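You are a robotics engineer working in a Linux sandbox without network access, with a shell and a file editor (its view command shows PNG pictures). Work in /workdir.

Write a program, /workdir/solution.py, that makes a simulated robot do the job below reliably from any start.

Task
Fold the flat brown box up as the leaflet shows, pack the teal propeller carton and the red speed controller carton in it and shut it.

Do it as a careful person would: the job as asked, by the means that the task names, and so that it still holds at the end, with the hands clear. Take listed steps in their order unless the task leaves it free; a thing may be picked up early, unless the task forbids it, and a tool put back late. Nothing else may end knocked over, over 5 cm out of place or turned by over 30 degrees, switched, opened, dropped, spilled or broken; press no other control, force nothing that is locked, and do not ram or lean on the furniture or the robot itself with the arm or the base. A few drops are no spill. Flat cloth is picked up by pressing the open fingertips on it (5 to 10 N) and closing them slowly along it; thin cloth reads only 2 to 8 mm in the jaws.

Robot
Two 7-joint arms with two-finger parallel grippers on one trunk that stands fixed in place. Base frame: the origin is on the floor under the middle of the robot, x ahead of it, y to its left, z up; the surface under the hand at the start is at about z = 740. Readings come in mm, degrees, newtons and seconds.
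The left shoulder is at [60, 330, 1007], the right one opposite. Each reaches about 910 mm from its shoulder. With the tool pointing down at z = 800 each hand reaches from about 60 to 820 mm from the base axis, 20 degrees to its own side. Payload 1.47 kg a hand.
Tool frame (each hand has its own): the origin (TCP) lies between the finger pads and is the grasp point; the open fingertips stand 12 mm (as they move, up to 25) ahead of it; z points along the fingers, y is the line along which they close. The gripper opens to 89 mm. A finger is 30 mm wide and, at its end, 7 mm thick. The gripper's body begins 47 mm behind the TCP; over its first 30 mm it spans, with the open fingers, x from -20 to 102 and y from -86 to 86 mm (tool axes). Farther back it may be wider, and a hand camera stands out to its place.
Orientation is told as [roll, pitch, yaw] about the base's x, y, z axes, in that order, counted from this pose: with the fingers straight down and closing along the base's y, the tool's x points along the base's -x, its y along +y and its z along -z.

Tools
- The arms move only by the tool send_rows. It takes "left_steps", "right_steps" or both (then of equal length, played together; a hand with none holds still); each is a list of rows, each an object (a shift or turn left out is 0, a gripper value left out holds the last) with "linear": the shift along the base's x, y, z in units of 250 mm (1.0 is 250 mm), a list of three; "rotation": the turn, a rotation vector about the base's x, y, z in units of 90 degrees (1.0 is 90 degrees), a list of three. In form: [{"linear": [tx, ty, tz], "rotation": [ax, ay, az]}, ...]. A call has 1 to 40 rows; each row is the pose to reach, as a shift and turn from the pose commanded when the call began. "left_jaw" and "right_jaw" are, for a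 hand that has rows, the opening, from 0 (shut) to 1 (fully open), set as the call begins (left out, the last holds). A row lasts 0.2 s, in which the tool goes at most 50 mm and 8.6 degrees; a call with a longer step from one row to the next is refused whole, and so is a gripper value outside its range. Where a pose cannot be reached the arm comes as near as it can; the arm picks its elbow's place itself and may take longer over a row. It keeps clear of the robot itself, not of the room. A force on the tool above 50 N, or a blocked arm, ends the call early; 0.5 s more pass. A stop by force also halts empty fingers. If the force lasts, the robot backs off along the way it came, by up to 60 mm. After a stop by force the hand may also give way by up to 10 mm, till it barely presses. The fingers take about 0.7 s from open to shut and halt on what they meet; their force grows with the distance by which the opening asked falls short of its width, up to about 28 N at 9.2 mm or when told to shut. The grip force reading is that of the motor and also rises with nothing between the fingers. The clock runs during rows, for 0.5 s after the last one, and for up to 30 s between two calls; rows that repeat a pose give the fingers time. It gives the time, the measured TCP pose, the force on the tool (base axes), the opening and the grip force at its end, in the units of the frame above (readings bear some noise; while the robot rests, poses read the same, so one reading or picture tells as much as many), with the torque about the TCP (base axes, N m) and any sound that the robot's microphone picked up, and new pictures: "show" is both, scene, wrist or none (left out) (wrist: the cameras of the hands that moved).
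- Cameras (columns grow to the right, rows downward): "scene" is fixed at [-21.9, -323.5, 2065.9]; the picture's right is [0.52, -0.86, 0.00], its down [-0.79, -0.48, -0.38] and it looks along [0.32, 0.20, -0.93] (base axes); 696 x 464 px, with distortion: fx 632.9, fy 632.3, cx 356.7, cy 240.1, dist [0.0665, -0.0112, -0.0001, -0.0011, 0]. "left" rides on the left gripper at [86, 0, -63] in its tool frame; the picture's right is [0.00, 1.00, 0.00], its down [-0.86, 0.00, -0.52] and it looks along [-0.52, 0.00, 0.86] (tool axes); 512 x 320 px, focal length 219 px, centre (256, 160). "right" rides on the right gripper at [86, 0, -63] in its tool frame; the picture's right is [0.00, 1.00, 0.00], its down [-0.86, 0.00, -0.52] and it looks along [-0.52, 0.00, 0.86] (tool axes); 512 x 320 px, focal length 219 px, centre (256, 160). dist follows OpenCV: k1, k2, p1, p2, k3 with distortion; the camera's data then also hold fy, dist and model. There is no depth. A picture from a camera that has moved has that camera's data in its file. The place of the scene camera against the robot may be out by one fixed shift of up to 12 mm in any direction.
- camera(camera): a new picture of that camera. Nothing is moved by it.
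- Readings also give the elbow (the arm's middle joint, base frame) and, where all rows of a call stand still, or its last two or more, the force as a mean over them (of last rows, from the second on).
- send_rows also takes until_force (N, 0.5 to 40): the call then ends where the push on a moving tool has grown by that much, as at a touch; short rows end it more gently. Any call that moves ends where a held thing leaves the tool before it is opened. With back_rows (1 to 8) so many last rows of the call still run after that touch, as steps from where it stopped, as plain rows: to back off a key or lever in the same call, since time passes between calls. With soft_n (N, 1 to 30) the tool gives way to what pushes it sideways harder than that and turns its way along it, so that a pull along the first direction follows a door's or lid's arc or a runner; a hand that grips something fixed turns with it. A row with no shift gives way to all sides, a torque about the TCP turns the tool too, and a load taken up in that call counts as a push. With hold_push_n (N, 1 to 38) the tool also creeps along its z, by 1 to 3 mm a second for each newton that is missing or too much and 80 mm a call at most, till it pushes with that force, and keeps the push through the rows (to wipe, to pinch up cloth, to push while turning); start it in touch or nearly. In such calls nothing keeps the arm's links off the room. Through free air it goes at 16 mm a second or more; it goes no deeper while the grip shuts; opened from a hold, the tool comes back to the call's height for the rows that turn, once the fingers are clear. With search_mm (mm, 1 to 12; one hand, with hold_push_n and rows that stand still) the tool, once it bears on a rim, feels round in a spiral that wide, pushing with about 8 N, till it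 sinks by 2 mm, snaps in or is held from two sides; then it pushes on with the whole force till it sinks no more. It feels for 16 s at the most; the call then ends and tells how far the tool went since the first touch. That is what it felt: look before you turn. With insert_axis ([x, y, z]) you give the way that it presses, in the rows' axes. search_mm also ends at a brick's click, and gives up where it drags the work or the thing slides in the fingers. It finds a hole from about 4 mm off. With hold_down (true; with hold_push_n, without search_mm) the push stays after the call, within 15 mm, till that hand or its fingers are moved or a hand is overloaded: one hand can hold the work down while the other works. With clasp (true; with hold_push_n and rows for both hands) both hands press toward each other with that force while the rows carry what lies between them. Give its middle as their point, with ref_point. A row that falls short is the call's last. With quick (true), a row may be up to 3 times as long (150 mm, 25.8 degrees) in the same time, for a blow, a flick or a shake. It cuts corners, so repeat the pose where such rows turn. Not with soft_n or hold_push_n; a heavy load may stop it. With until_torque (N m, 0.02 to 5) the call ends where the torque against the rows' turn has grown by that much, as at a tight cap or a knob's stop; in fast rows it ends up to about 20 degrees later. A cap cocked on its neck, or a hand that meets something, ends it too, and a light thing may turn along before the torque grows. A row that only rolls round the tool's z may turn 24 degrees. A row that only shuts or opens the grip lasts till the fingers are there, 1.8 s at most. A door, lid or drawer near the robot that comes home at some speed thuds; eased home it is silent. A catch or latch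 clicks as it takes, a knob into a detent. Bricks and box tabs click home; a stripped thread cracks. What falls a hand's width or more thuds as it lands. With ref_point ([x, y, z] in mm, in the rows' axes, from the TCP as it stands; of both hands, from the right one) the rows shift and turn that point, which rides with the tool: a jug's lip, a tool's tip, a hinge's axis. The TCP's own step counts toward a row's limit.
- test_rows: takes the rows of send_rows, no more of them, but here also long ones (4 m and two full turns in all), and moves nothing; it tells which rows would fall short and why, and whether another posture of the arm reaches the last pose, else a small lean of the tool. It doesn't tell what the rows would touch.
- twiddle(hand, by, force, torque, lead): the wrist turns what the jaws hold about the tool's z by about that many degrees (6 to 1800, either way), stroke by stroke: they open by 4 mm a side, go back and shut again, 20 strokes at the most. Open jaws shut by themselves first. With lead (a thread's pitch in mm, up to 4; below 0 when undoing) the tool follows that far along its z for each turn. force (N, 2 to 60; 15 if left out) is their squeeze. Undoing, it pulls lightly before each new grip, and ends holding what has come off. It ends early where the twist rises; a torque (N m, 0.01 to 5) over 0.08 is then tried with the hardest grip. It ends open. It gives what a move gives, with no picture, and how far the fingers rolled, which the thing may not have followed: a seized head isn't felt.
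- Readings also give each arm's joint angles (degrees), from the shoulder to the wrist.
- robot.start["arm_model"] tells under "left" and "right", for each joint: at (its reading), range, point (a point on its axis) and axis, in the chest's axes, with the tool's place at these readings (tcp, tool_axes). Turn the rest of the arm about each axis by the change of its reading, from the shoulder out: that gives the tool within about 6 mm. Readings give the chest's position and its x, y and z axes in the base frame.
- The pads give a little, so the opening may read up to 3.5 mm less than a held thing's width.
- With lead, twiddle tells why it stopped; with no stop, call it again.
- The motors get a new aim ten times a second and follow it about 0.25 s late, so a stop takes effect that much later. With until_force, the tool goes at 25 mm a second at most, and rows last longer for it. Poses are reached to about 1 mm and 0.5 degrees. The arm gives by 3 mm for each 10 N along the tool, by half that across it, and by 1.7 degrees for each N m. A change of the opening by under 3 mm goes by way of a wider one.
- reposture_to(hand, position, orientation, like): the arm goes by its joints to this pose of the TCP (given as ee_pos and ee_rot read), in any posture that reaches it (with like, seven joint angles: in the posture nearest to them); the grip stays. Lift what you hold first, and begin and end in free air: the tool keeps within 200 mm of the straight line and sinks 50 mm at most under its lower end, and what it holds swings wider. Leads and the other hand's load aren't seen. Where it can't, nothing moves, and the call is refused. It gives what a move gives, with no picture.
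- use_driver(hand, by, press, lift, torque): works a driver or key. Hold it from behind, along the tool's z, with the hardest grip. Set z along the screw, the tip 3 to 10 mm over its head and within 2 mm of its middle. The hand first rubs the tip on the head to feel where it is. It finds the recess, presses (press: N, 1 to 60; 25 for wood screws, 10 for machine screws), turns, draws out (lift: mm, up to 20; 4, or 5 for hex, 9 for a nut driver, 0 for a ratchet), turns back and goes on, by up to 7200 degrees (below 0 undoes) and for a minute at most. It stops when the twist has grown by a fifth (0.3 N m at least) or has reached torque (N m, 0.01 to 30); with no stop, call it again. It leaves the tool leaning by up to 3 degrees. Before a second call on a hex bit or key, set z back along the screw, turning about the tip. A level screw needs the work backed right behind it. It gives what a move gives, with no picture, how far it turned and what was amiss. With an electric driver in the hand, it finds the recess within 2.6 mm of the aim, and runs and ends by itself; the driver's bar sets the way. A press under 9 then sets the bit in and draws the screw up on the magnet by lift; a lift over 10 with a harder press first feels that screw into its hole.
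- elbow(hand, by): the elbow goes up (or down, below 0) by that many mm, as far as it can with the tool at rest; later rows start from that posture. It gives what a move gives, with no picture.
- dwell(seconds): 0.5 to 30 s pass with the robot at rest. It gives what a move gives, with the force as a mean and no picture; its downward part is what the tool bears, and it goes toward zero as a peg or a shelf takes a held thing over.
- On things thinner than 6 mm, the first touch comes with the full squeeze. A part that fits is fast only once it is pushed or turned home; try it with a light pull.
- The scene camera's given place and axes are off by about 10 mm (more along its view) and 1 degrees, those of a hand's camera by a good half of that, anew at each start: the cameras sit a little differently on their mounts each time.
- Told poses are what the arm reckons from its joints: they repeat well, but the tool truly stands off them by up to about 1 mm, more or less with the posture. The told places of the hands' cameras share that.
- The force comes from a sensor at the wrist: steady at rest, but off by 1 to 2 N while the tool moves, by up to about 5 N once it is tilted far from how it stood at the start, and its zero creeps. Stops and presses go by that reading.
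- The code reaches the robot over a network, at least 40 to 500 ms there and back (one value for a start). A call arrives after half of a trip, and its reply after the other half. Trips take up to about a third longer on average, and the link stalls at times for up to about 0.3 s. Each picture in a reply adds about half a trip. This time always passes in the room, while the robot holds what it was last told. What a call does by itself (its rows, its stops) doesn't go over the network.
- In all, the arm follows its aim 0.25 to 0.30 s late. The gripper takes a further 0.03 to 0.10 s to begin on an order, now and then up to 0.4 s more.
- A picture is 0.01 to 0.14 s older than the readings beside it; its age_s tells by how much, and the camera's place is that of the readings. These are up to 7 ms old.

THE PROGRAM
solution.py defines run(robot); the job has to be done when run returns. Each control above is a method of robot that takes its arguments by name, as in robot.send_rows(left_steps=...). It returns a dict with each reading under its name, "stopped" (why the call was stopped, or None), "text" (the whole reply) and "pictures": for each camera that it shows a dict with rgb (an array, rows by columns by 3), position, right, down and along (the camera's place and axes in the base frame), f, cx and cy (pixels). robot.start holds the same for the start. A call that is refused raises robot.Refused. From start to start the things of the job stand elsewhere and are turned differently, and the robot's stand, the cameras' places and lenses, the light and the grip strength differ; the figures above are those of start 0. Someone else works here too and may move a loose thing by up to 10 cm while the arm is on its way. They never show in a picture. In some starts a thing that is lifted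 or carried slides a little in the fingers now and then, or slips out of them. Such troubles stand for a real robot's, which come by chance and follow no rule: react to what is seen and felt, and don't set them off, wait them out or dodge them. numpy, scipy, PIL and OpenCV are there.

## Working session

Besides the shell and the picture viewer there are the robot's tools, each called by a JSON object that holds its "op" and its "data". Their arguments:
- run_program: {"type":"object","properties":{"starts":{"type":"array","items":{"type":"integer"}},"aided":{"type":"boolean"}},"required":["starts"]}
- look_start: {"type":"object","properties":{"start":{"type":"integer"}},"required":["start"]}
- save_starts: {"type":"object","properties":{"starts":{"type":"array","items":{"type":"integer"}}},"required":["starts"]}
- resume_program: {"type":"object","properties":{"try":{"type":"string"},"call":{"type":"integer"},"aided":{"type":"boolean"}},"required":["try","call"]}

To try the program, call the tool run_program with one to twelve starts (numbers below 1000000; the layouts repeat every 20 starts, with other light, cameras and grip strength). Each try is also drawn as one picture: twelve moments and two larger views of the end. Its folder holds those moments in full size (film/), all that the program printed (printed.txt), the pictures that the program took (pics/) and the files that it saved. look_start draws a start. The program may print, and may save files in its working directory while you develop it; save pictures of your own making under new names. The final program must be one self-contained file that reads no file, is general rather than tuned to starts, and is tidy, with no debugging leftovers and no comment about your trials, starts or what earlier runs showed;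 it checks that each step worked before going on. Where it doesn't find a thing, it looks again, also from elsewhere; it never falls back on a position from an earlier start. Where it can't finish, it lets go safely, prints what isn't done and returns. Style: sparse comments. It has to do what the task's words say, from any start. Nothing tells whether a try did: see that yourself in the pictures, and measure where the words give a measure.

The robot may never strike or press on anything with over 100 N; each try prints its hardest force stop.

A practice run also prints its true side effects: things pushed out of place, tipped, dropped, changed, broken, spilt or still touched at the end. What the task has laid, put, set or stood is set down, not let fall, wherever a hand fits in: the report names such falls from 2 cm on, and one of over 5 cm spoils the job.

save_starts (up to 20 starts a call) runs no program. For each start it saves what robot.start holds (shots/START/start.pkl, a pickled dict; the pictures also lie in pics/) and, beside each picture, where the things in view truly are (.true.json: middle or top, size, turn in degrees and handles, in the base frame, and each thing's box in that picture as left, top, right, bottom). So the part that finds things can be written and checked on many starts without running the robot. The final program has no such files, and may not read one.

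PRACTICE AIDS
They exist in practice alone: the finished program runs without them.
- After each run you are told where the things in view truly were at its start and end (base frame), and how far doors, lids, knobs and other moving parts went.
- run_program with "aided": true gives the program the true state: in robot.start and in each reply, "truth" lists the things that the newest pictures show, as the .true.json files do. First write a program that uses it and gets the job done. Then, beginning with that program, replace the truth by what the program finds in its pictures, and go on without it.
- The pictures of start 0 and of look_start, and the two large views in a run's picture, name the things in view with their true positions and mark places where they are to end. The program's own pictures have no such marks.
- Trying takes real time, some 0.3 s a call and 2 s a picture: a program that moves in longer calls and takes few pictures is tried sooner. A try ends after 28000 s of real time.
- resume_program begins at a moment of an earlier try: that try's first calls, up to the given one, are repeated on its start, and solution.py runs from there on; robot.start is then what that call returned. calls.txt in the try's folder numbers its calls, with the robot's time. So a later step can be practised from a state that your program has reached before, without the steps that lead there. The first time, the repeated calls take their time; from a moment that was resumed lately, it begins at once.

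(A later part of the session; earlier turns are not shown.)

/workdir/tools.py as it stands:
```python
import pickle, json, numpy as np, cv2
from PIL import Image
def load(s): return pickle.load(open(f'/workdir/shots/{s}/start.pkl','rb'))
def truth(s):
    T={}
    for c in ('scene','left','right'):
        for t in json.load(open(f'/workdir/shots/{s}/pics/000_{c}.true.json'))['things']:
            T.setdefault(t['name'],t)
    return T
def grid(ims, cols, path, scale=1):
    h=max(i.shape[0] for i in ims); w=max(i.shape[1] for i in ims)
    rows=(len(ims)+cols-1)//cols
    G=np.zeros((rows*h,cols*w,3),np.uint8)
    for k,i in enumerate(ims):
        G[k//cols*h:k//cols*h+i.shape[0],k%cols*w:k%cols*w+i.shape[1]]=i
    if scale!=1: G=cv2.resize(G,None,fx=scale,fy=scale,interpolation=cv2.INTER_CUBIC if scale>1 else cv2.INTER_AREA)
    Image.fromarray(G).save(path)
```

View /workdir/tmp/b.png

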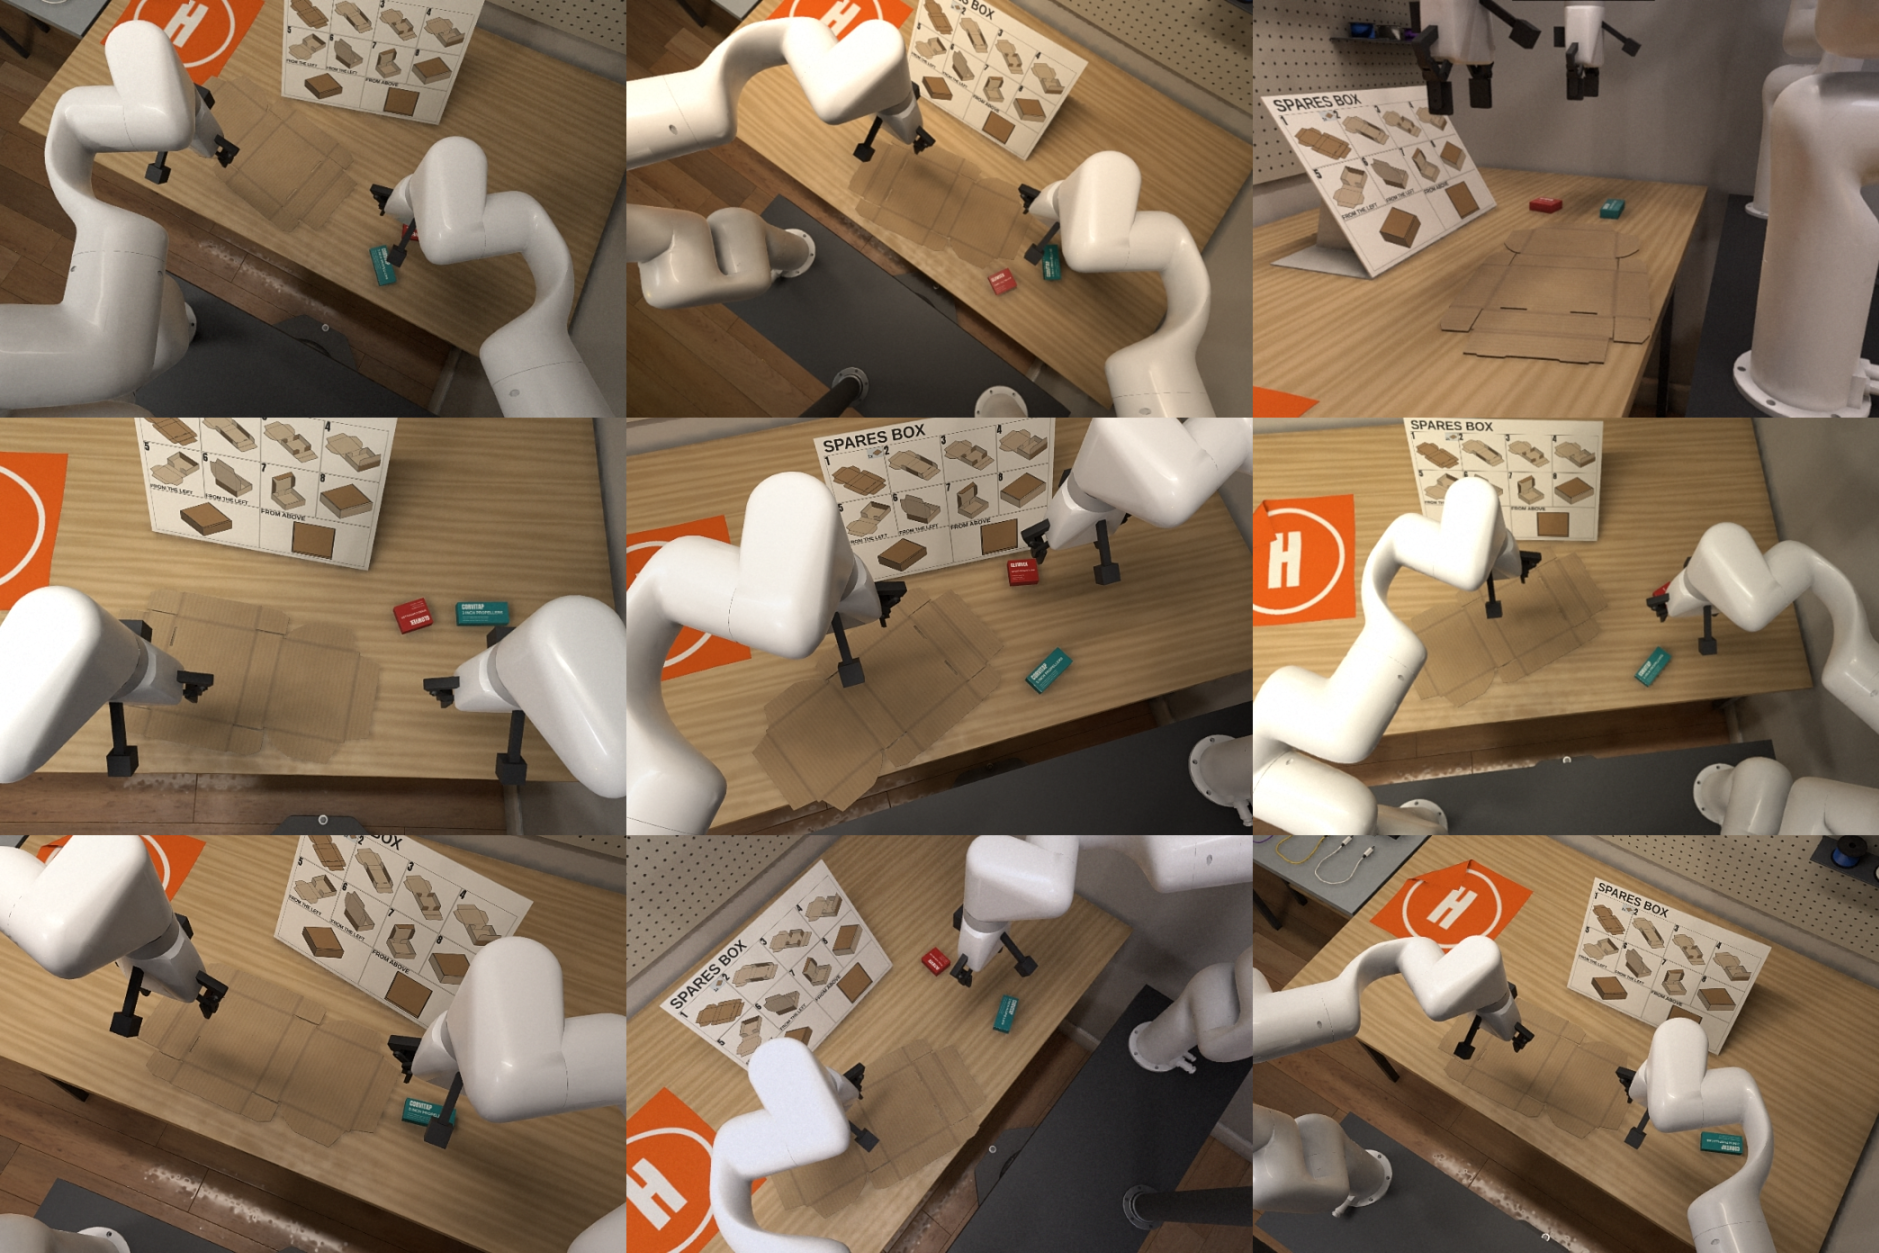

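```bash
cd /workdir; mkdir -p src; cat > src/00_base.py <<'EOF'
import math
import numpy as np
import cv2
from scipy.spatial.transform import Rotation as Rot

DOWN = np.diag([-1.0, 1.0, -1.0])
X, Y, Z = np.eye(3)
HANDS = ("left", "right")


def vec(*a):
    return np.array(a, float)


def unit(v):
    v = np.asarray(v, float)
    return v / np.linalg.norm(v)


def turn(axis, deg):
    return Rot.from_rotvec(unit(axis) * math.radians(deg)).as_matrix()


def rotvec(R):
    return np.degrees(Rot.from_matrix(R).as_rotvec())


def from_rpy(rpy):
    return Rot.from_euler("xyz", rpy, degrees=True).as_matrix() @ DOWN


def to_rpy(R):
    return Rot.from_matrix(R @ DOWN).as_euler("xyz", degrees=True)


def blend(a, b, s):
    w = Rot.from_matrix(b[1] @ a[1].T).as_rotvec()
    return a[0] + (b[0] - a[0]) * s, Rot.from_rotvec(w * s).as_matrix() @ a[1]


class Arms:
    """Absolute poses (position, rotation matrix) on top of the relative rows."""

    def __init__(self, robot):
        self.robot = robot
        self.last = robot.start
        self.cmd = {h: self.pose(h) for h in HANDS}

    def pose(self, h):
        return np.array(self.last[h + "_ee_pos"], float), from_rpy(self.last[h + "_ee_rot"])

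    def force(self, h):
        return np.array(self.last[h + "_wrist_force"], float)

    def width(self, h):
        return self.last[h + "_width"]

    def rows(self, h, poses):
        p0, R0 = self.cmd[h]
        return [{"linear": ((p - p0) / 250).tolist(), "rotation": (rotvec(R @ R0.T) / 90).tolist()} for p, R in poses]

    def go(self, left=None, right=None, jaw=None, mm=40.0, deg=8.0, hold=0, **opts):
        """Passes through the poses given for each hand, both hands keeping step; jaw is in mm."""
        ways = {h: w if isinstance(w, list) else [w] for h, w in (("left", left), ("right", right)) if w is not None}
        for h in jaw or {}:
            ways.setdefault(h, [self.cmd[h]])
        legs = max(len(w) for w in ways.values())
        ways = {h: [self.cmd[h]] + w + w[-1:] * (legs - len(w)) for h, w in ways.items()}
        path = {h: [] for h in ways}
        for i in range(legs):
            n = max(max(np.linalg.norm(w[i + 1][0] - w[i][0]) / mm,
                        np.linalg.norm(rotvec(w[i + 1][1] @ w[i][1].T)) / deg) for w in ways.values())
            n = max(1, math.ceil(n - 1e-6))
            for h, w in ways.items():
                path[h] += [blend(w[i], w[i + 1], k / n) for k in range(1, n + 1)]
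        for h in path:
            path[h] += path[h][-1:] * hold
        while any(path.values()):
            n = 40
            for h, p in path.items():
                far = [k for k, q in enumerate(p[:n]) if np.linalg.norm(rotvec(q[1] @ self.cmd[h][1].T)) > 150]
                n = min([n] + far)
            args = {h + "_steps": self.rows(h, p[:n]) for h, p in path.items()}
            args.update({h + "_jaw": float(np.clip(w / 89.0, 0, 1)) for h, w in (jaw or {}).items()})
            self.last = self.robot.send_rows(**args, **opts)
            for h in path:
                self.cmd[h] = self.pose(h) if self.last["stopped"] else path[h][:n][-1]
                path[h] = path[h][n:]
            if self.last["stopped"]:
                break
        return self.last["stopped"]

    def look(self, cam):
        return self.robot.camera(camera=cam)["pictures"][cam]
EOF
cat > src/exp.py <<'EOF'
def run(robot):
    a = Arms(robot)
    a.go(right=(vec(300,-400,1050), DOWN))
    for p,pitch in (((400,150,950),-25),((520,200,900),-25),((520,100,900),-25),((520,0,900),-25),((560,200,960),-25),((560,100,960),-25),((560,0,960),-25)):
        a.go(left=(vec(*p), from_rpy([0,pitch,0])), show='wrist')
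        print(a.last['text'])
    for p in ((400,250,900),(400,137,900),(400,0,900),(400,-100,900)):
        a.go(left=(vec(*p), from_rpy([0,30,0])), show='wrist')
        print(a.last['text'])
    r=robot.test_rows(left_steps=a.rows('left',[(vec(900,0,800),DOWN),(vec(300,-300,800),DOWN)]))
    print(r)
    r=robot.camera(camera='scene'); print(r.keys(), r['text'])
EOF
cat src/00_base.py src/exp.py > solution.py
```

```text
(no output)
```

{"op": "run_program", "data": {"starts": [0], "aided": true}}

```text
start 0: the program ran to its end; ended at 24 s after 14 calls; force stops 0; side effects: none; picture: runs/002_start0/film.png
truly, at the start (base frame, mm): flat brown box middle [351.0, 137.0, 741.0], turned 180.0 degrees; teal propeller carton middle [636.0, -337.0, 750.0], turned -108.0 degrees; flat brown box inside top [351.0, 136.0, 743.0], turned 180.0 degrees; red speed controller carton middle [369.0, -232.0, 750.0], turned 106.0 degrees; flat brown box lid flap middle [348.0, -151.0, 741.0], turned to 0.0 degrees (shut 90.0, open 0.0); flat brown box back wall middle [350.0, 36.0, 741.0], turned to -0.0 degrees (shut 90.0, open 0.0); flat brown box left side middle [462.0, 136.0, 741.0], turned to 0.0 degrees (shut 90.0, open 0.0); flat brown box left back ear middle [461.0, 36.0, 741.0], turned to 0.0 degrees (shut 90.0, open 0.0); flat brown box left lid wing middle [450.0, -64.0, 741.0], turned to 0.0 degrees (shut 90.0, open 0.0); flat brown box lid middle [349.0, -60.0, 741.0], turned to 0.0 degrees (shut 90.0, open 0.0); flat brown box front wall middle [352.0, 239.0, 741.0], turned to -0.0 degrees (shut 90.0, open 0.0); flat brown box right side middle [240.0, 138.0, 741.0], turned to -0.0 degrees (shut 90.0, open 0.0); flat brown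 box right back ear middle [239.0, 38.0, 741.0], turned to 0.0 degrees (shut 90.0, open 0.0); flat brown box left front ear middle [463.0, 239.0, 741.0], turned to -0.0 degrees (shut 90.0, open 0.0); flat brown box wall top middle [352.0, 266.0, 741.0], turned to -0.0 degrees (shut 90.0, open 0.0); flat brown box right lid wing middle [248.0, -62.0, 741.0], turned to 0.0 degrees (shut 90.0, open 0.0)
truly, at the end (base frame, mm): flat brown box middle [351.0, 137.0, 741.0], turned 180.0 degrees; teal propeller carton middle [636.0, -337.0, 750.0], turned -108.0 degrees; flat brown box inside top [351.0, 136.0, 743.0], turned 180.0 degrees; red speed controller carton middle [369.0, -232.0, 750.0], turned 106.0 degrees; flat brown box left lid wing middle [450.0, -64.0, 741.0], turned to 0.0 degrees (shut 90.0, open 0.0); flat brown box lid middle [349.0, -60.0, 741.0], turned to 0.0 degrees (shut 90.0, open 0.0); flat brown box lid flap middle [348.0, -151.0, 741.0], turned to 0.0 degrees (shut 90.0, open 0.0); flat brown box back wall middle [350.0, 36.0, 741.0], turned to -0.0 degrees (shut 90.0, open 0.0); flat brown box left back ear middle [461.0, 36.0, 741.0], turned to 0.0 degrees (shut 90.0, open 0.0); flat brown box right lid wing middle [248.0, -62.0, 741.0], turned to 0.0 degrees (shut 90.0, open 0.0); flat brown box right back ear middle [239.0, 38.0, 741.0], turned to 0.0 degrees (shut 90.0, open 0.0); flat brown box left side middle [462.0, 136.0, 741.0], turned to 0.0 degrees (shut 90.0, open 0.0); box leaflet middle [673.0, 35.0, 873.0], turned -91.0 degrees; flat brown box right side middle [240.0, 138.0, 741.0], turned to -0.0 degrees (shut 90.0, open 0.0); flat brown box front wall middle [352.0, 239.0, 741.0], turned to -0.0 degrees (shut 90.0,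 open 0.0); flat brown box left front ear middle [463.0, 239.0, 741.0], turned to -0.0 degrees (shut 90.0, open 0.0)
truly, parts that move: flat brown box lid flap turns from 90 (shut) to 0 (open) degrees: 0 at the start, 0 to 0 on the way, 0 at the end; flat brown box back wall turns from 90 (shut) to 0 (open) degrees: -0 at the start, -0 to -0 on the way, -0 at the end; flat brown box left side turns from 90 (shut) to 0 (open) degrees: 0 at the start, 0 to 0 on the way, 0 at the end; flat brown box left back ear turns from 90 (shut) to 0 (open) degrees: 0 at the start, 0 to 0 on the way, 0 at the end; flat brown box left lid wing turns from 90 (shut) to 0 (open) degrees: 0 at the start, 0 to 0 on the way, 0 at the end; flat brown box lid turns from 90 (shut) to 0 (open) degrees: 0 at the start, 0 to 0 on the way, 0 at the end; flat brown box front wall turns from 90 (shut) to 0 (open) degrees: -0 at the start, -0 to -0 on the way, -0 at the end; flat brown box right side turns from 90 (shut) to 0 (open) degrees: -0 at the start, -0 to -0 on the way, -0 at the end
': 'flat brown box left lid wing', 'centre': [450.0, -64.0, 741.0], 'handles': [[464.0, -75.0, 741.0]], 'moves': 'turns', 'axis': [-0.01, -1.0, 0.0], 'pivot': [431.0, -61.0, 741.0], 'now': 0.0, 'shut_open': [90.0, 0.0]}, {'name': 'flat brown box lid', 'centre': [349.0, -60.0, 741.0], 'moves': 'turns', 'axis': [-1.0, 0.01, 0.0], 'pivot': [350.0, 12.0, 741.0], 'now': 0.0, 'shut_open': [90.0, 0.0]}, {'name': 'flat brown box lid flap', 'centre': [348.0, -151.0, 741.0], 'handles': [[348.0, -164.0, 741.0]], 'moves': 'turns', 'axis': [-1.0, 0.01, 0.0], 'pivot': [348.0, -131.0, 741.0], 'now': 0.0, 'shut_open': [90.0, 0.0]}, {'name': 'flat brown box back wall', 'centre': [350.0, 36.0, 741.0], 'moves': 'turns', 'axis':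 [-1.0, 0.01, 0.0], 'pivot': [350.0, 61.0, 741.0], 'now': -0.0, 'shut_open': [90.0, 0.0]}, {'name': 'flat brown box left back ear', 'centre': [461.0, 36.0, 741.0], 'handles': [[451.0, 15.0, 741.0]], 'moves': 'turns', 'axis': [-1.0, 0.01, 0.0], 'pivot': [462.0, 63.0, 741.0], 'now': 0.0, 'shut_open': [90.0, 0.0]}, {'name': 'flat brown box right lid wing', 'centre': [248.0, -62.0, 741.0], 'handles': [[234.0, -73.0, 741.0]], 'moves': 'turns', 'axis': [0.01, 1.0, 0.0], 'pivot': [267.0, -59.0, 741.0], 'now': 0.0, 'shut_open': [90.0, 0.0]}, {'name': 'flat brown box right back ear', 'centre': [239.0, 38.0, 741.0], 'handles': [[243.0, 17.0, 741.0]], 'moves': 'turns', 'axis': [-1.0, 0.01, 0.0], 'pivot': [238.0, 65.0, 741.0], 'now': 0.0, 'shut_open': [90.0, 0.0]}, {'name': 'flat brown box left side', 'centre': [462.0, 136.0, 741.0], 'moves': 'turns', 'axis': [-0.01, -1.0, 0.0], 'pivot': [437.0, 137.0, 741.0], 'now': 0.0, 'shut_open': [90.0, 0.0]}, {'name': 'box leaflet', 'centre': [673.0, 35.0, 873.0], 'size': [420.0, 193.0, 265.0], 'yaw': -91.0, 'tilt': 0, 'foot_top_z': [740.0, 1005.0]}, {'name': 'flat brown box right side', 'centre': [240.0, 138.0, 741.0], 'moves': 'turns', 'axis': [0.01, 1.0, 0.0], 'pivot': [264.0, 138.0, 741.0], 'now': -0.0, 'shut_open': [90.0, 0.0]}, {'name': 'flat brown box front wall', 'centre': [352.0, 239.0, 741.0], 'moves': 'turns', 'axis': [1.0, -0.01, 0.0], 'pivot': [351.0, 214.0, 741.0], 'now': -0.0, 'shut_open': [90.0, 0.0]}, {'name': 'flat brown box left front ear', 'centre': [463.0, 239.0, 741.0], 'handles': [[453.0, 262.0, 741.0]], 'moves': 'turns', 'axis': [1.0, -0.01, 0.0], 'pivot': [463.0, 210.0, 741.0], 'now': -0.0, 'shut_open': [90.0, 0.0]}], 'pictures': {}}
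dict_keys(['stopped', 'text', 'taken', 'truth', 'pictures']) taken
```

```bash
cd /workdir; ls runs/002_start0 runs/002_start0/*/ | tr '\n' ' '; head -c 1500 runs/002_start0/printed.txt; grep -o "^{'stopped.\{0,700\}" runs/002_start0/printed.txt; cat runs/002_start0/calls.txt | cut -c1-200; python3 -c "
from tools import *
import glob
f=sorted(glob.glob('runs/002_start0/pics/*left.png'))
ims=[np.array(Image.open(x).convert('RGB'))[::-1,::-1] for x in f]
grid(ims[1:8],3,'tmp/a.png',1.25)
grid(ims[8:],2,'tmp/b.png',1.7)
"
```

```text
runs/002_start0: calls.txt film film.png pics printed.txt solution.py  runs/002_start0/film/: 00_0s.png 01_6s.png 02_6s.png 03_11s.png 04_11s.png 05_17s.png 06_17s.png 07_23s.png 08_23s.png 09_24s.png 10_24s.png 11_24s.png  runs/002_start0/pics/: 000_left.json 000_left.png 000_right.json 000_right.png 000_scene.json 000_scene.png 002_left.json 002_left.png 003_left.json 003_left.png 005_left.json 005_left.png 006_left.json 006_left.png 007_left.json 007_left.png 009_left.json 009_left.png 010_left.json 010_left.png 011_left.json 011_left.png 013_left.json 013_left.png 014_left.json 014_left.png 015_left.json 015_left.png 018_scene.json 018_scene.png t: 3.6
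left_ee_pos: [399.8, 150.1, 950.1]
left_ee_rot: [0.3, -24.8, -0.2]
left_wrist_force: [-0.3, 0.7, -0.6]
left_wrist_torque: [-0.09, -0.08, -0.05]
left_width: 88.7
left_gripper_force: 0.1
left_joint angles: [35.0, -29.0, -2.2, 154.3, -24.9, 36.2, -129.5]
left_elbow: [-18.1, 387.1, 1288.7]
right_ee_pos: [299.6, -400.1, 1050.1]
right_ee_rot: [0.0, 0.0, 0.0]
right_wrist_force: [0.2, 0.0, 0.1]
right_wrist_torque: [0.0, 0.03, 0.01]
right_width: 88.7
right_gripper_force: 0.1
right_joint angles: [54.7, -68.7, -36.6, 137.3, -35.0, 103.8, -150.0]
right_elbow: [-63.1, -558.1, 1153.1]
left joints allow a turn about the tool's z of: [70.0, -360.0]
chest position: [-0.1, 0.1, 1007.0]
chest axes: [[1.0, 0.0, 0.0], [0.0, 1.0, -0.0001], [0.0, 0.0001, 1.0]]
t: 5.6
left_ee_pos: [520.5, 200.4, 900.0]
left_ee_rot: [0.2, -25.0, -0.1]
left_wrist_force: [-0.3, -0.1, -0.7]
left_wrist_torque: [0.01, -0.1, 0.0]
left_width: 88.7
left_gripper_force: 0.1
left_joint angles: [29.8, -4.9, -14.0, 143.3, -25.0, 19.0, -142.3]
left_elbow: [89.1, 328.0, 1303.0]
right_ee_pos: [299.6, -400.2, 1050.0]
right_ee_rot: [0.0, -0.1, 0.0]
right_wrist_force: [-0.4, 0.0, -0.1]
right_wrist_torque: [0.01, -0.06, 0.0]
right_width: 88.7
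right_gripper_force: 0.1
right_joint angles: [54.7, -68.7, -36.6, 137.3, -35.0, 103.8, -150.0]
right_elbow: [-63.1, -558.1, 1153.1]
left joints allow a turn about the tool's z of: [30.0, -320.0]
chest position: [-0.1, 0.0, 1007.0]
chest axes: [[1.0, 0.0, 0.0], [0.0, 1.0, 0.0], [0.0, 0.0, 1.0{'stopped': None, 'text': 'left hand would fall short: row 1, 2 (row 1: the arm is stretched; short by 343.0 mm and 20.0 degrees; another posture of the arm reaches the last pose)', 'left hand would fall short': 'row 1, 2 (row 1: the arm is stretched; short by 343.0 mm and 20.0 degrees; another posture of the arm reaches the last pose)', 'truth': [{'name': 'flat brown box', 'centre': [351.0, 137.0, 741.0], 'size': [173.0, 153.0, 3.0], 'yaw': 180.0, 'tilt': 0, 'foot_top_z': [740.0, 743.0]}, {'name': 'teal propeller carton', 'centre': [636.0, -337.0, 750.0], 'size': [90.0, 40.0, 20.0], 'yaw': -108.0, 'tilt': 0, 'foot_top_z': [740.0, 760.0]}, {'name': 'flat brown box inside', 'top': [351.0, 136.0, 743.0
1 1.9 s send_rows
2 3.6 s send_rows
3 5.6 s send_rows
4 7.3 s send_rows
5 8.9 s send_rows
6 11.1 s send_rows
7 12.9 s send_rows
8 14.5 s send_rows
9 17.1 s send_rows
10 18.7 s send_rows
11 21.3 s send_rows
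12 22.9 s send_rows
13 23.4 s test_rows
14 23.7 s camera
```

View /workdir/tmp/a.png

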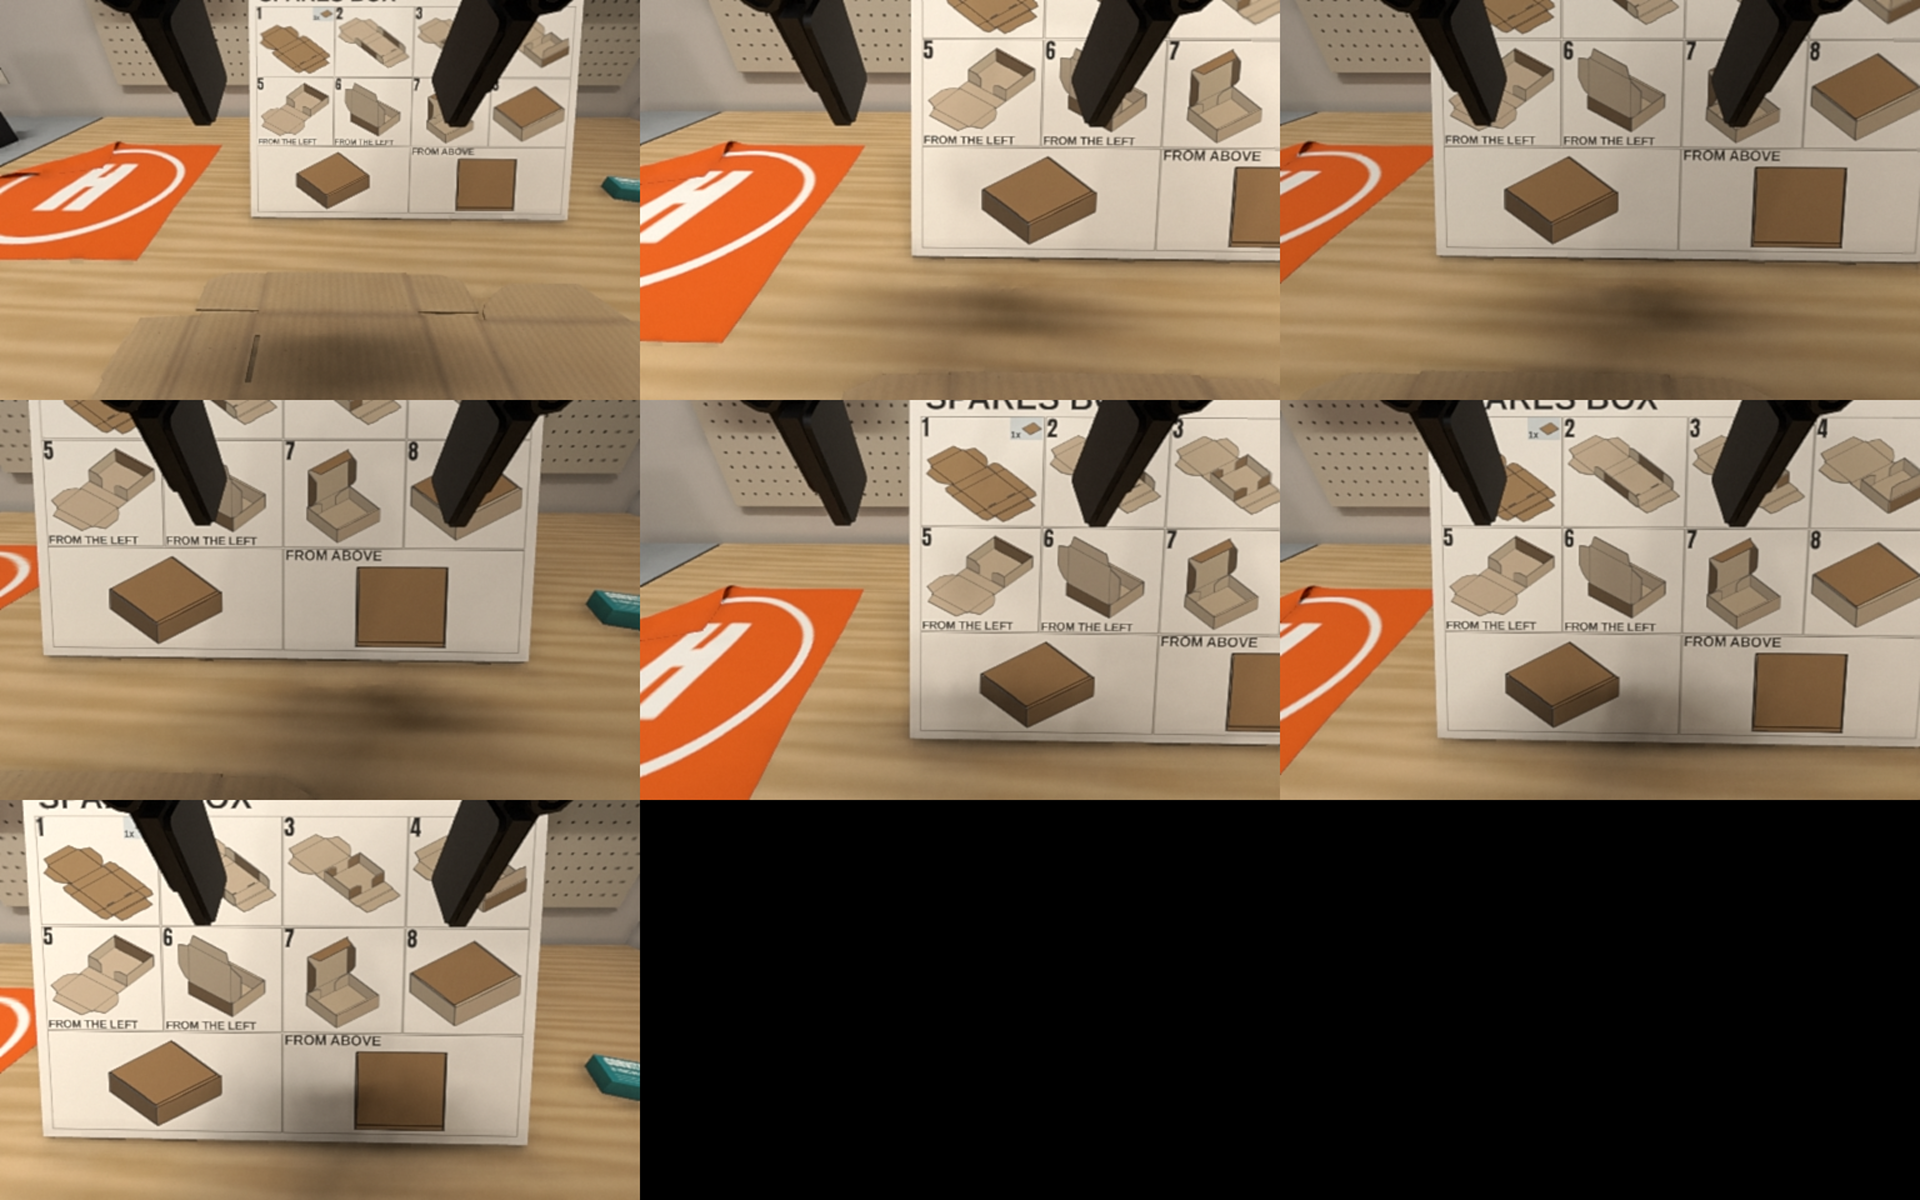

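View /workdir/tmp/b.png

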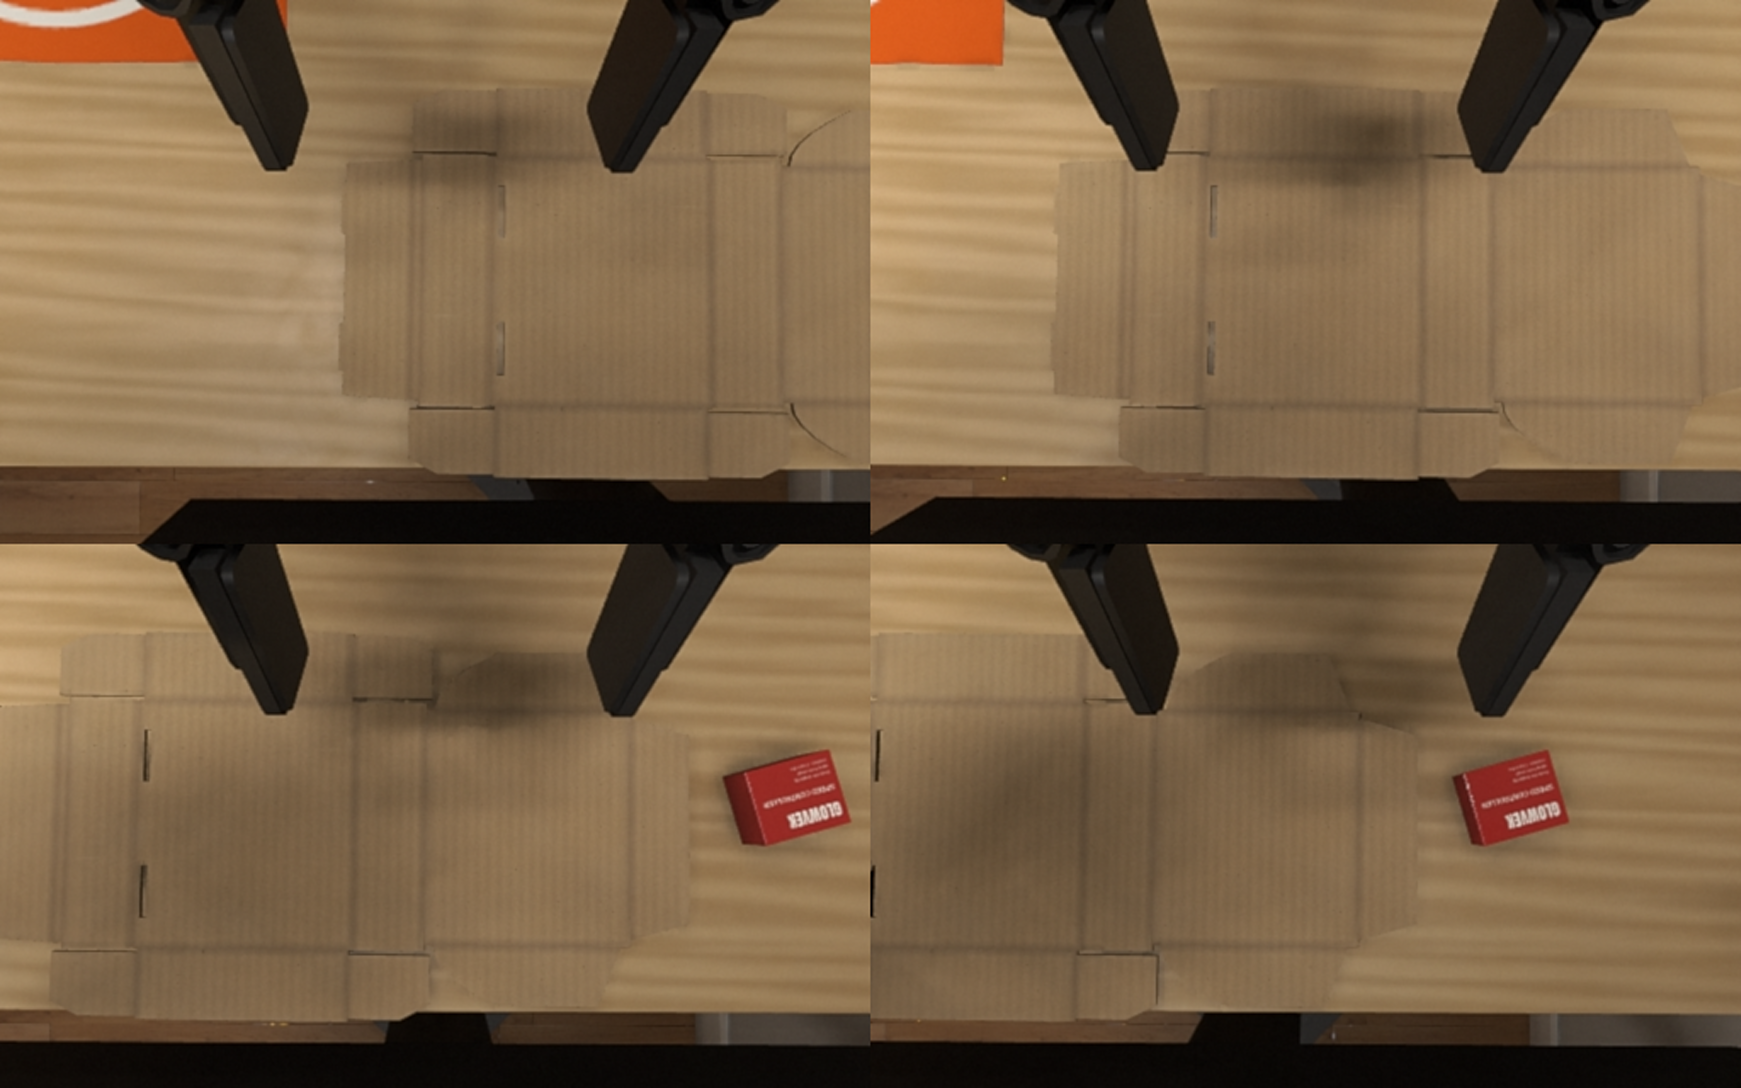

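```bash
cd /workdir; cat >> tools.py <<'EOF'
def pic(path):
    c=json.load(open(path.replace('.png','.json'))); c={k:(np.array(v) if isinstance(v,list) else v) for k,v in c.items()}
    c['rgb']=np.array(Image.open(path).convert('RGB')); return c
def project(c,P):
    d=np.asarray(P,float)-c['position']; z=d@c['along']; x=d@c['right']/z; y=d@c['down']/z
    if 'dist' in c:
        k1,k2,p1,p2,k3=c['dist']; r=x*x+y*y; g=1+k1*r+k2*r*r+k3*r**3
        x,y=x*g+2*p1*x*y+p2*(r+2*x*x), y*g+p1*(r+2*y*y)+2*p2*x*y
    return np.stack([c['f']*x+c['cx'], c.get('fy',c['f'])*y+c['cy']],-1)
EOF
python3 -c "
from tools import *
a=np.array(Image.open('runs/002_start0/pics/010_left.png').convert('RGB'))[::-1,::-1]
b=np.array(Image.open('runs/002_start0/pics/007_left.png').convert('RGB'))[::-1,::-1]
print(a.shape)
import glob
f=sorted(glob.glob('runs/002_start0/pics/*left.png')); print(f)
ims=[np.array(Image.open(x).convert('RGB'))[::-1,::-1] for x in f]
grid([ims[7][10:190,25:435]],1,'tmp/a.png',4)
# ortho
v=np.array([348-352,-131-263,0.]); v/=np.linalg.norm(v); u=np.cross(v,[0,0,1]); c=np.array([351,137,743.])
V,U=np.meshgrid(np.arange(-200,330,1/3),np.arange(-150,150,1/3))
P=c+V[...,None]*v+U[...,None]*u
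out=np.zeros(P.shape[:2]+(3,),np.uint8)
for k,(lo,hi) in zip(f[8:],((-200,-60),(-60,60),(60,180),(180,330))):
    p=pic(k); uv=project(p,P).astype(np.float32)-0.5
    im=cv2.remap(p['rgb'],uv[...,0],uv[...,1],cv2.INTER_CUBIC)
    m=(V>=lo)&(V<hi); out[m]=im[m]
out=np.clip((out.astype(float)-60)*1.8,0,255).astype(np.uint8)
for x in range(-200,330,20): cv2.putText(out,str(x),((x+200)*3-10,895),0,0.4,(255,255,255)); cv2.line(out,((x+200)*3,870),((x+200)*3,882),(255,255,255))
for y in range(-140,150,20): cv2.putText(out,str(y),(14,(y+150)*3+4),0,0.4,(0,0,255)); cv2.line(out,(0,(y+150)*3),(12,(y+150)*3),(0,0,255))
Image.fromarray(out).save('tmp/b.png')
"
```

```text
(320, 512, 3)
['runs/002_start0/pics/000_left.png', 'runs/002_start0/pics/002_left.png', 'runs/002_start0/pics/003_left.png', 'runs/002_start0/pics/005_left.png', 'runs/002_start0/pics/006_left.png', 'runs/002_start0/pics/007_left.png', 'runs/002_start0/pics/009_left.png', 'runs/002_start0/pics/010_left.png', 'runs/002_start0/pics/011_left.png', 'runs/002_start0/pics/013_left.png', 'runs/002_start0/pics/014_left.png', 'runs/002_start0/pics/015_left.png']
```

View /workdir/tmp/a.png

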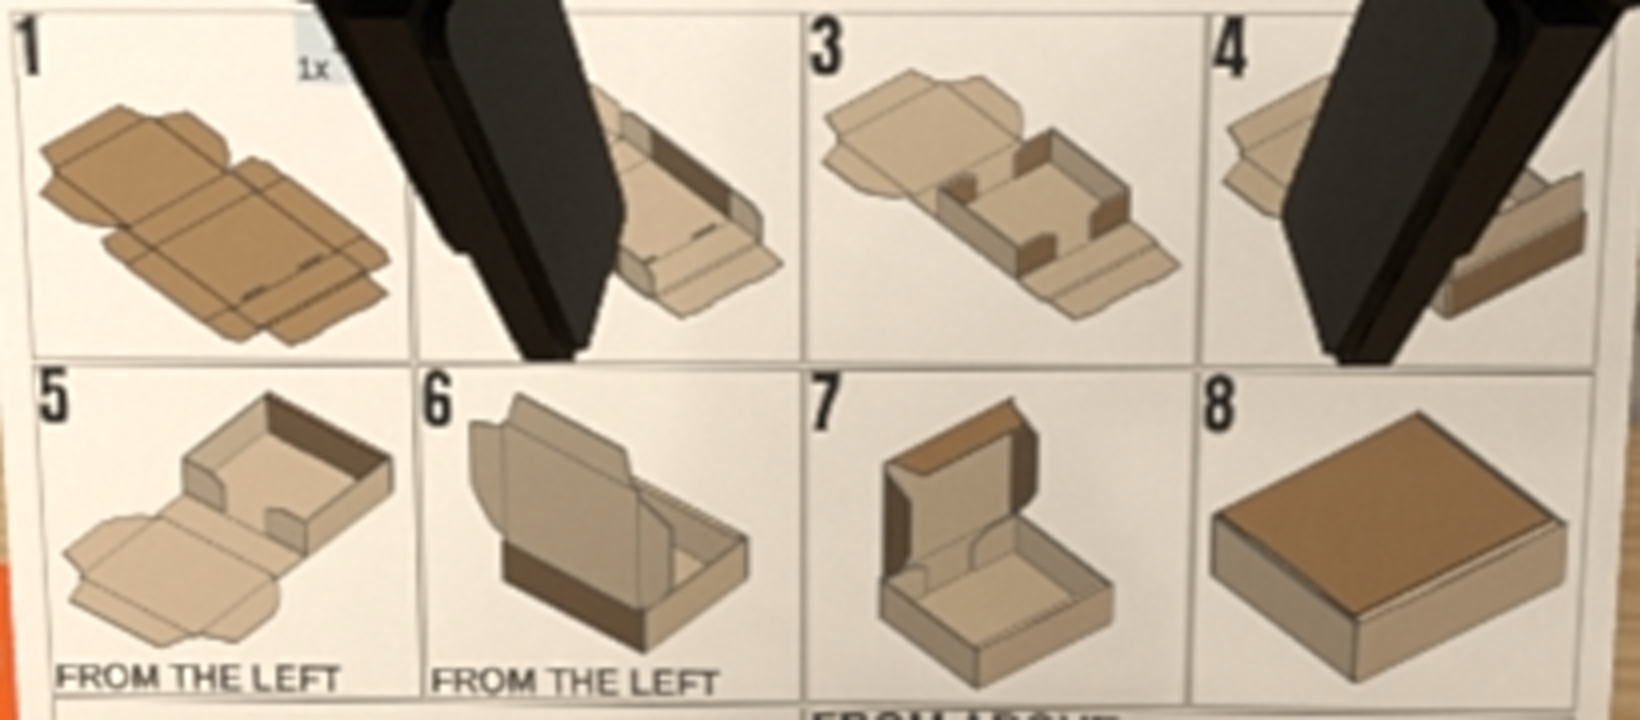

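View /workdir/tmp/b.png

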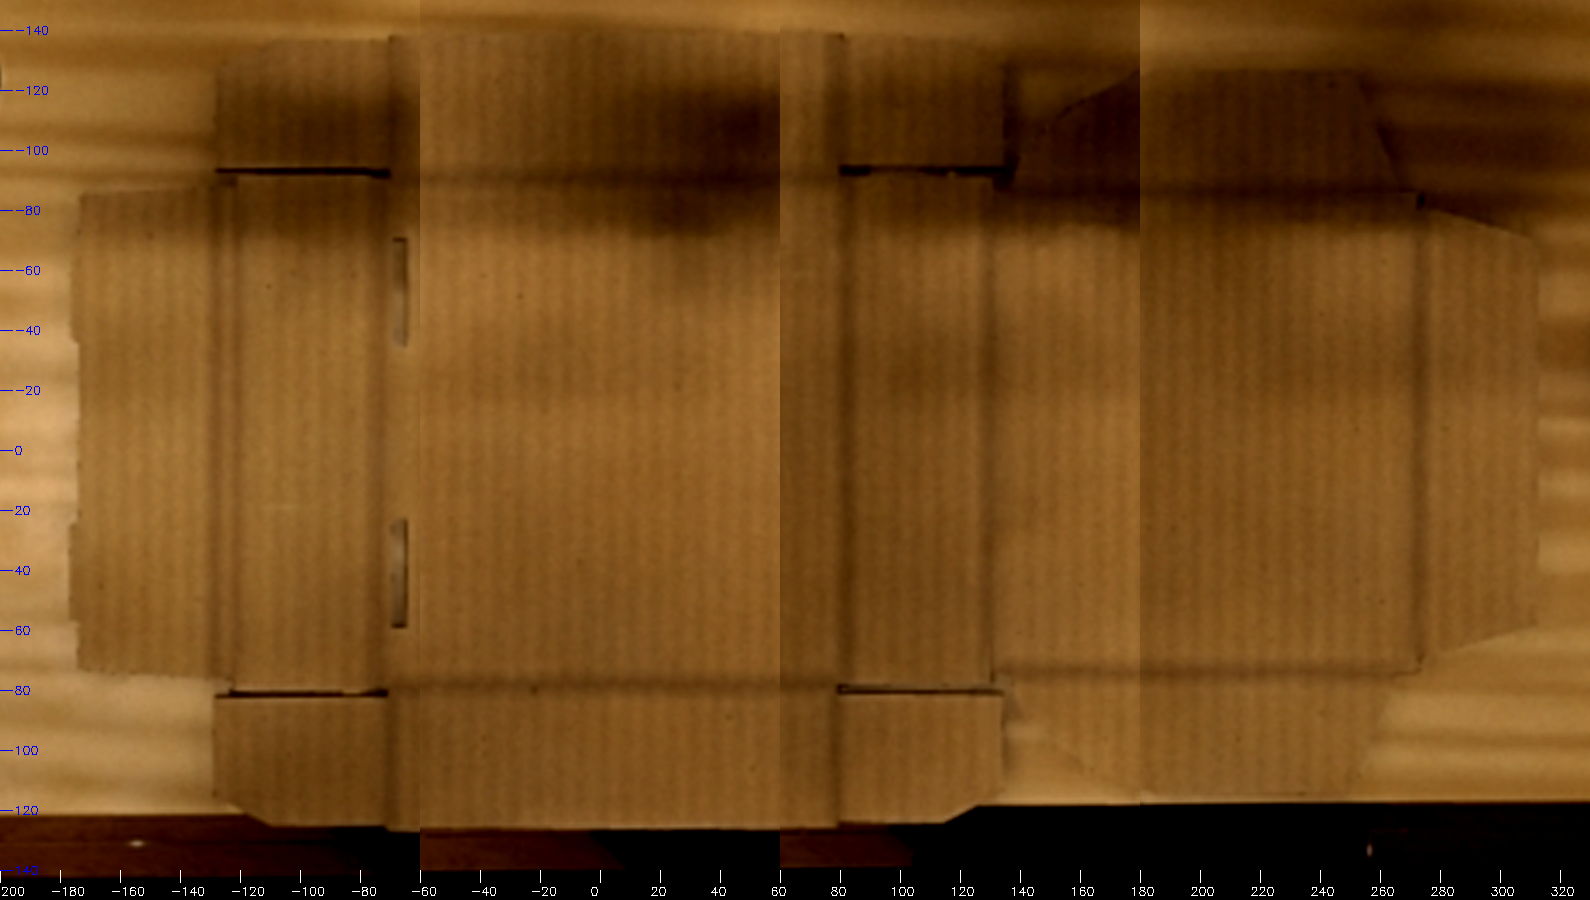

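```bash
cd /workdir; cat > src/exp.py <<'EOF'
def run(robot):
    a = Arms(robot)
    def frame(z,y):
        z=unit(z); y=unit(y-z*(y@z)); return np.column_stack([np.cross(y,z),y,z])
    # right camera looks along +y horizontally
    Rr=from_rpy([0,-58.8,90])
    a.go(left=(vec(400,150,900),from_rpy([0,0,90])), right=(vec(400,-130,1000),Rr),show='both')
    print(a.last['text'])
    a.go(jaw={'left':0,'right':89},hold=4,show='both')
    a.go(jaw={'left':40,'right':89},hold=4,show='both')
    a.go(left=(vec(400,150,900),from_rpy([0,0,0])),jaw={'left':0,'right':89},show='both')
    a.go(right=(vec(350,-250,1000),DOWN))
    for w,rpy in ((0,[0,0,0]),(0,[20,0,0]),(0,[45,0,0]),(0,[0,-20,0]),(0,[0,-45,0]),(20,[0,0,0]),(45,[0,0,0]),(65,[0,0,0]),(89,[0,0,0]),(89,[20,0,0])):
        R=from_rpy(rpy)
        a.go(left=(vec(485,188,790),R),jaw={'left':w},hold=2)
        s=a.go(left=(vec(485,188,745),R),mm=2,until_force=3)
        print(w,rpy,s,a.pose('left')[0],a.force('left'),a.last['left_ee_rot'],a.last['left_wrist_torque'],a.width('left'),a.last['t'])
        a.go(left=(vec(485,188,790),R))
    print(a.last['text'])
EOF
cat src/00_base.py src/exp.py > solution.py
```

```text
(no output)
```

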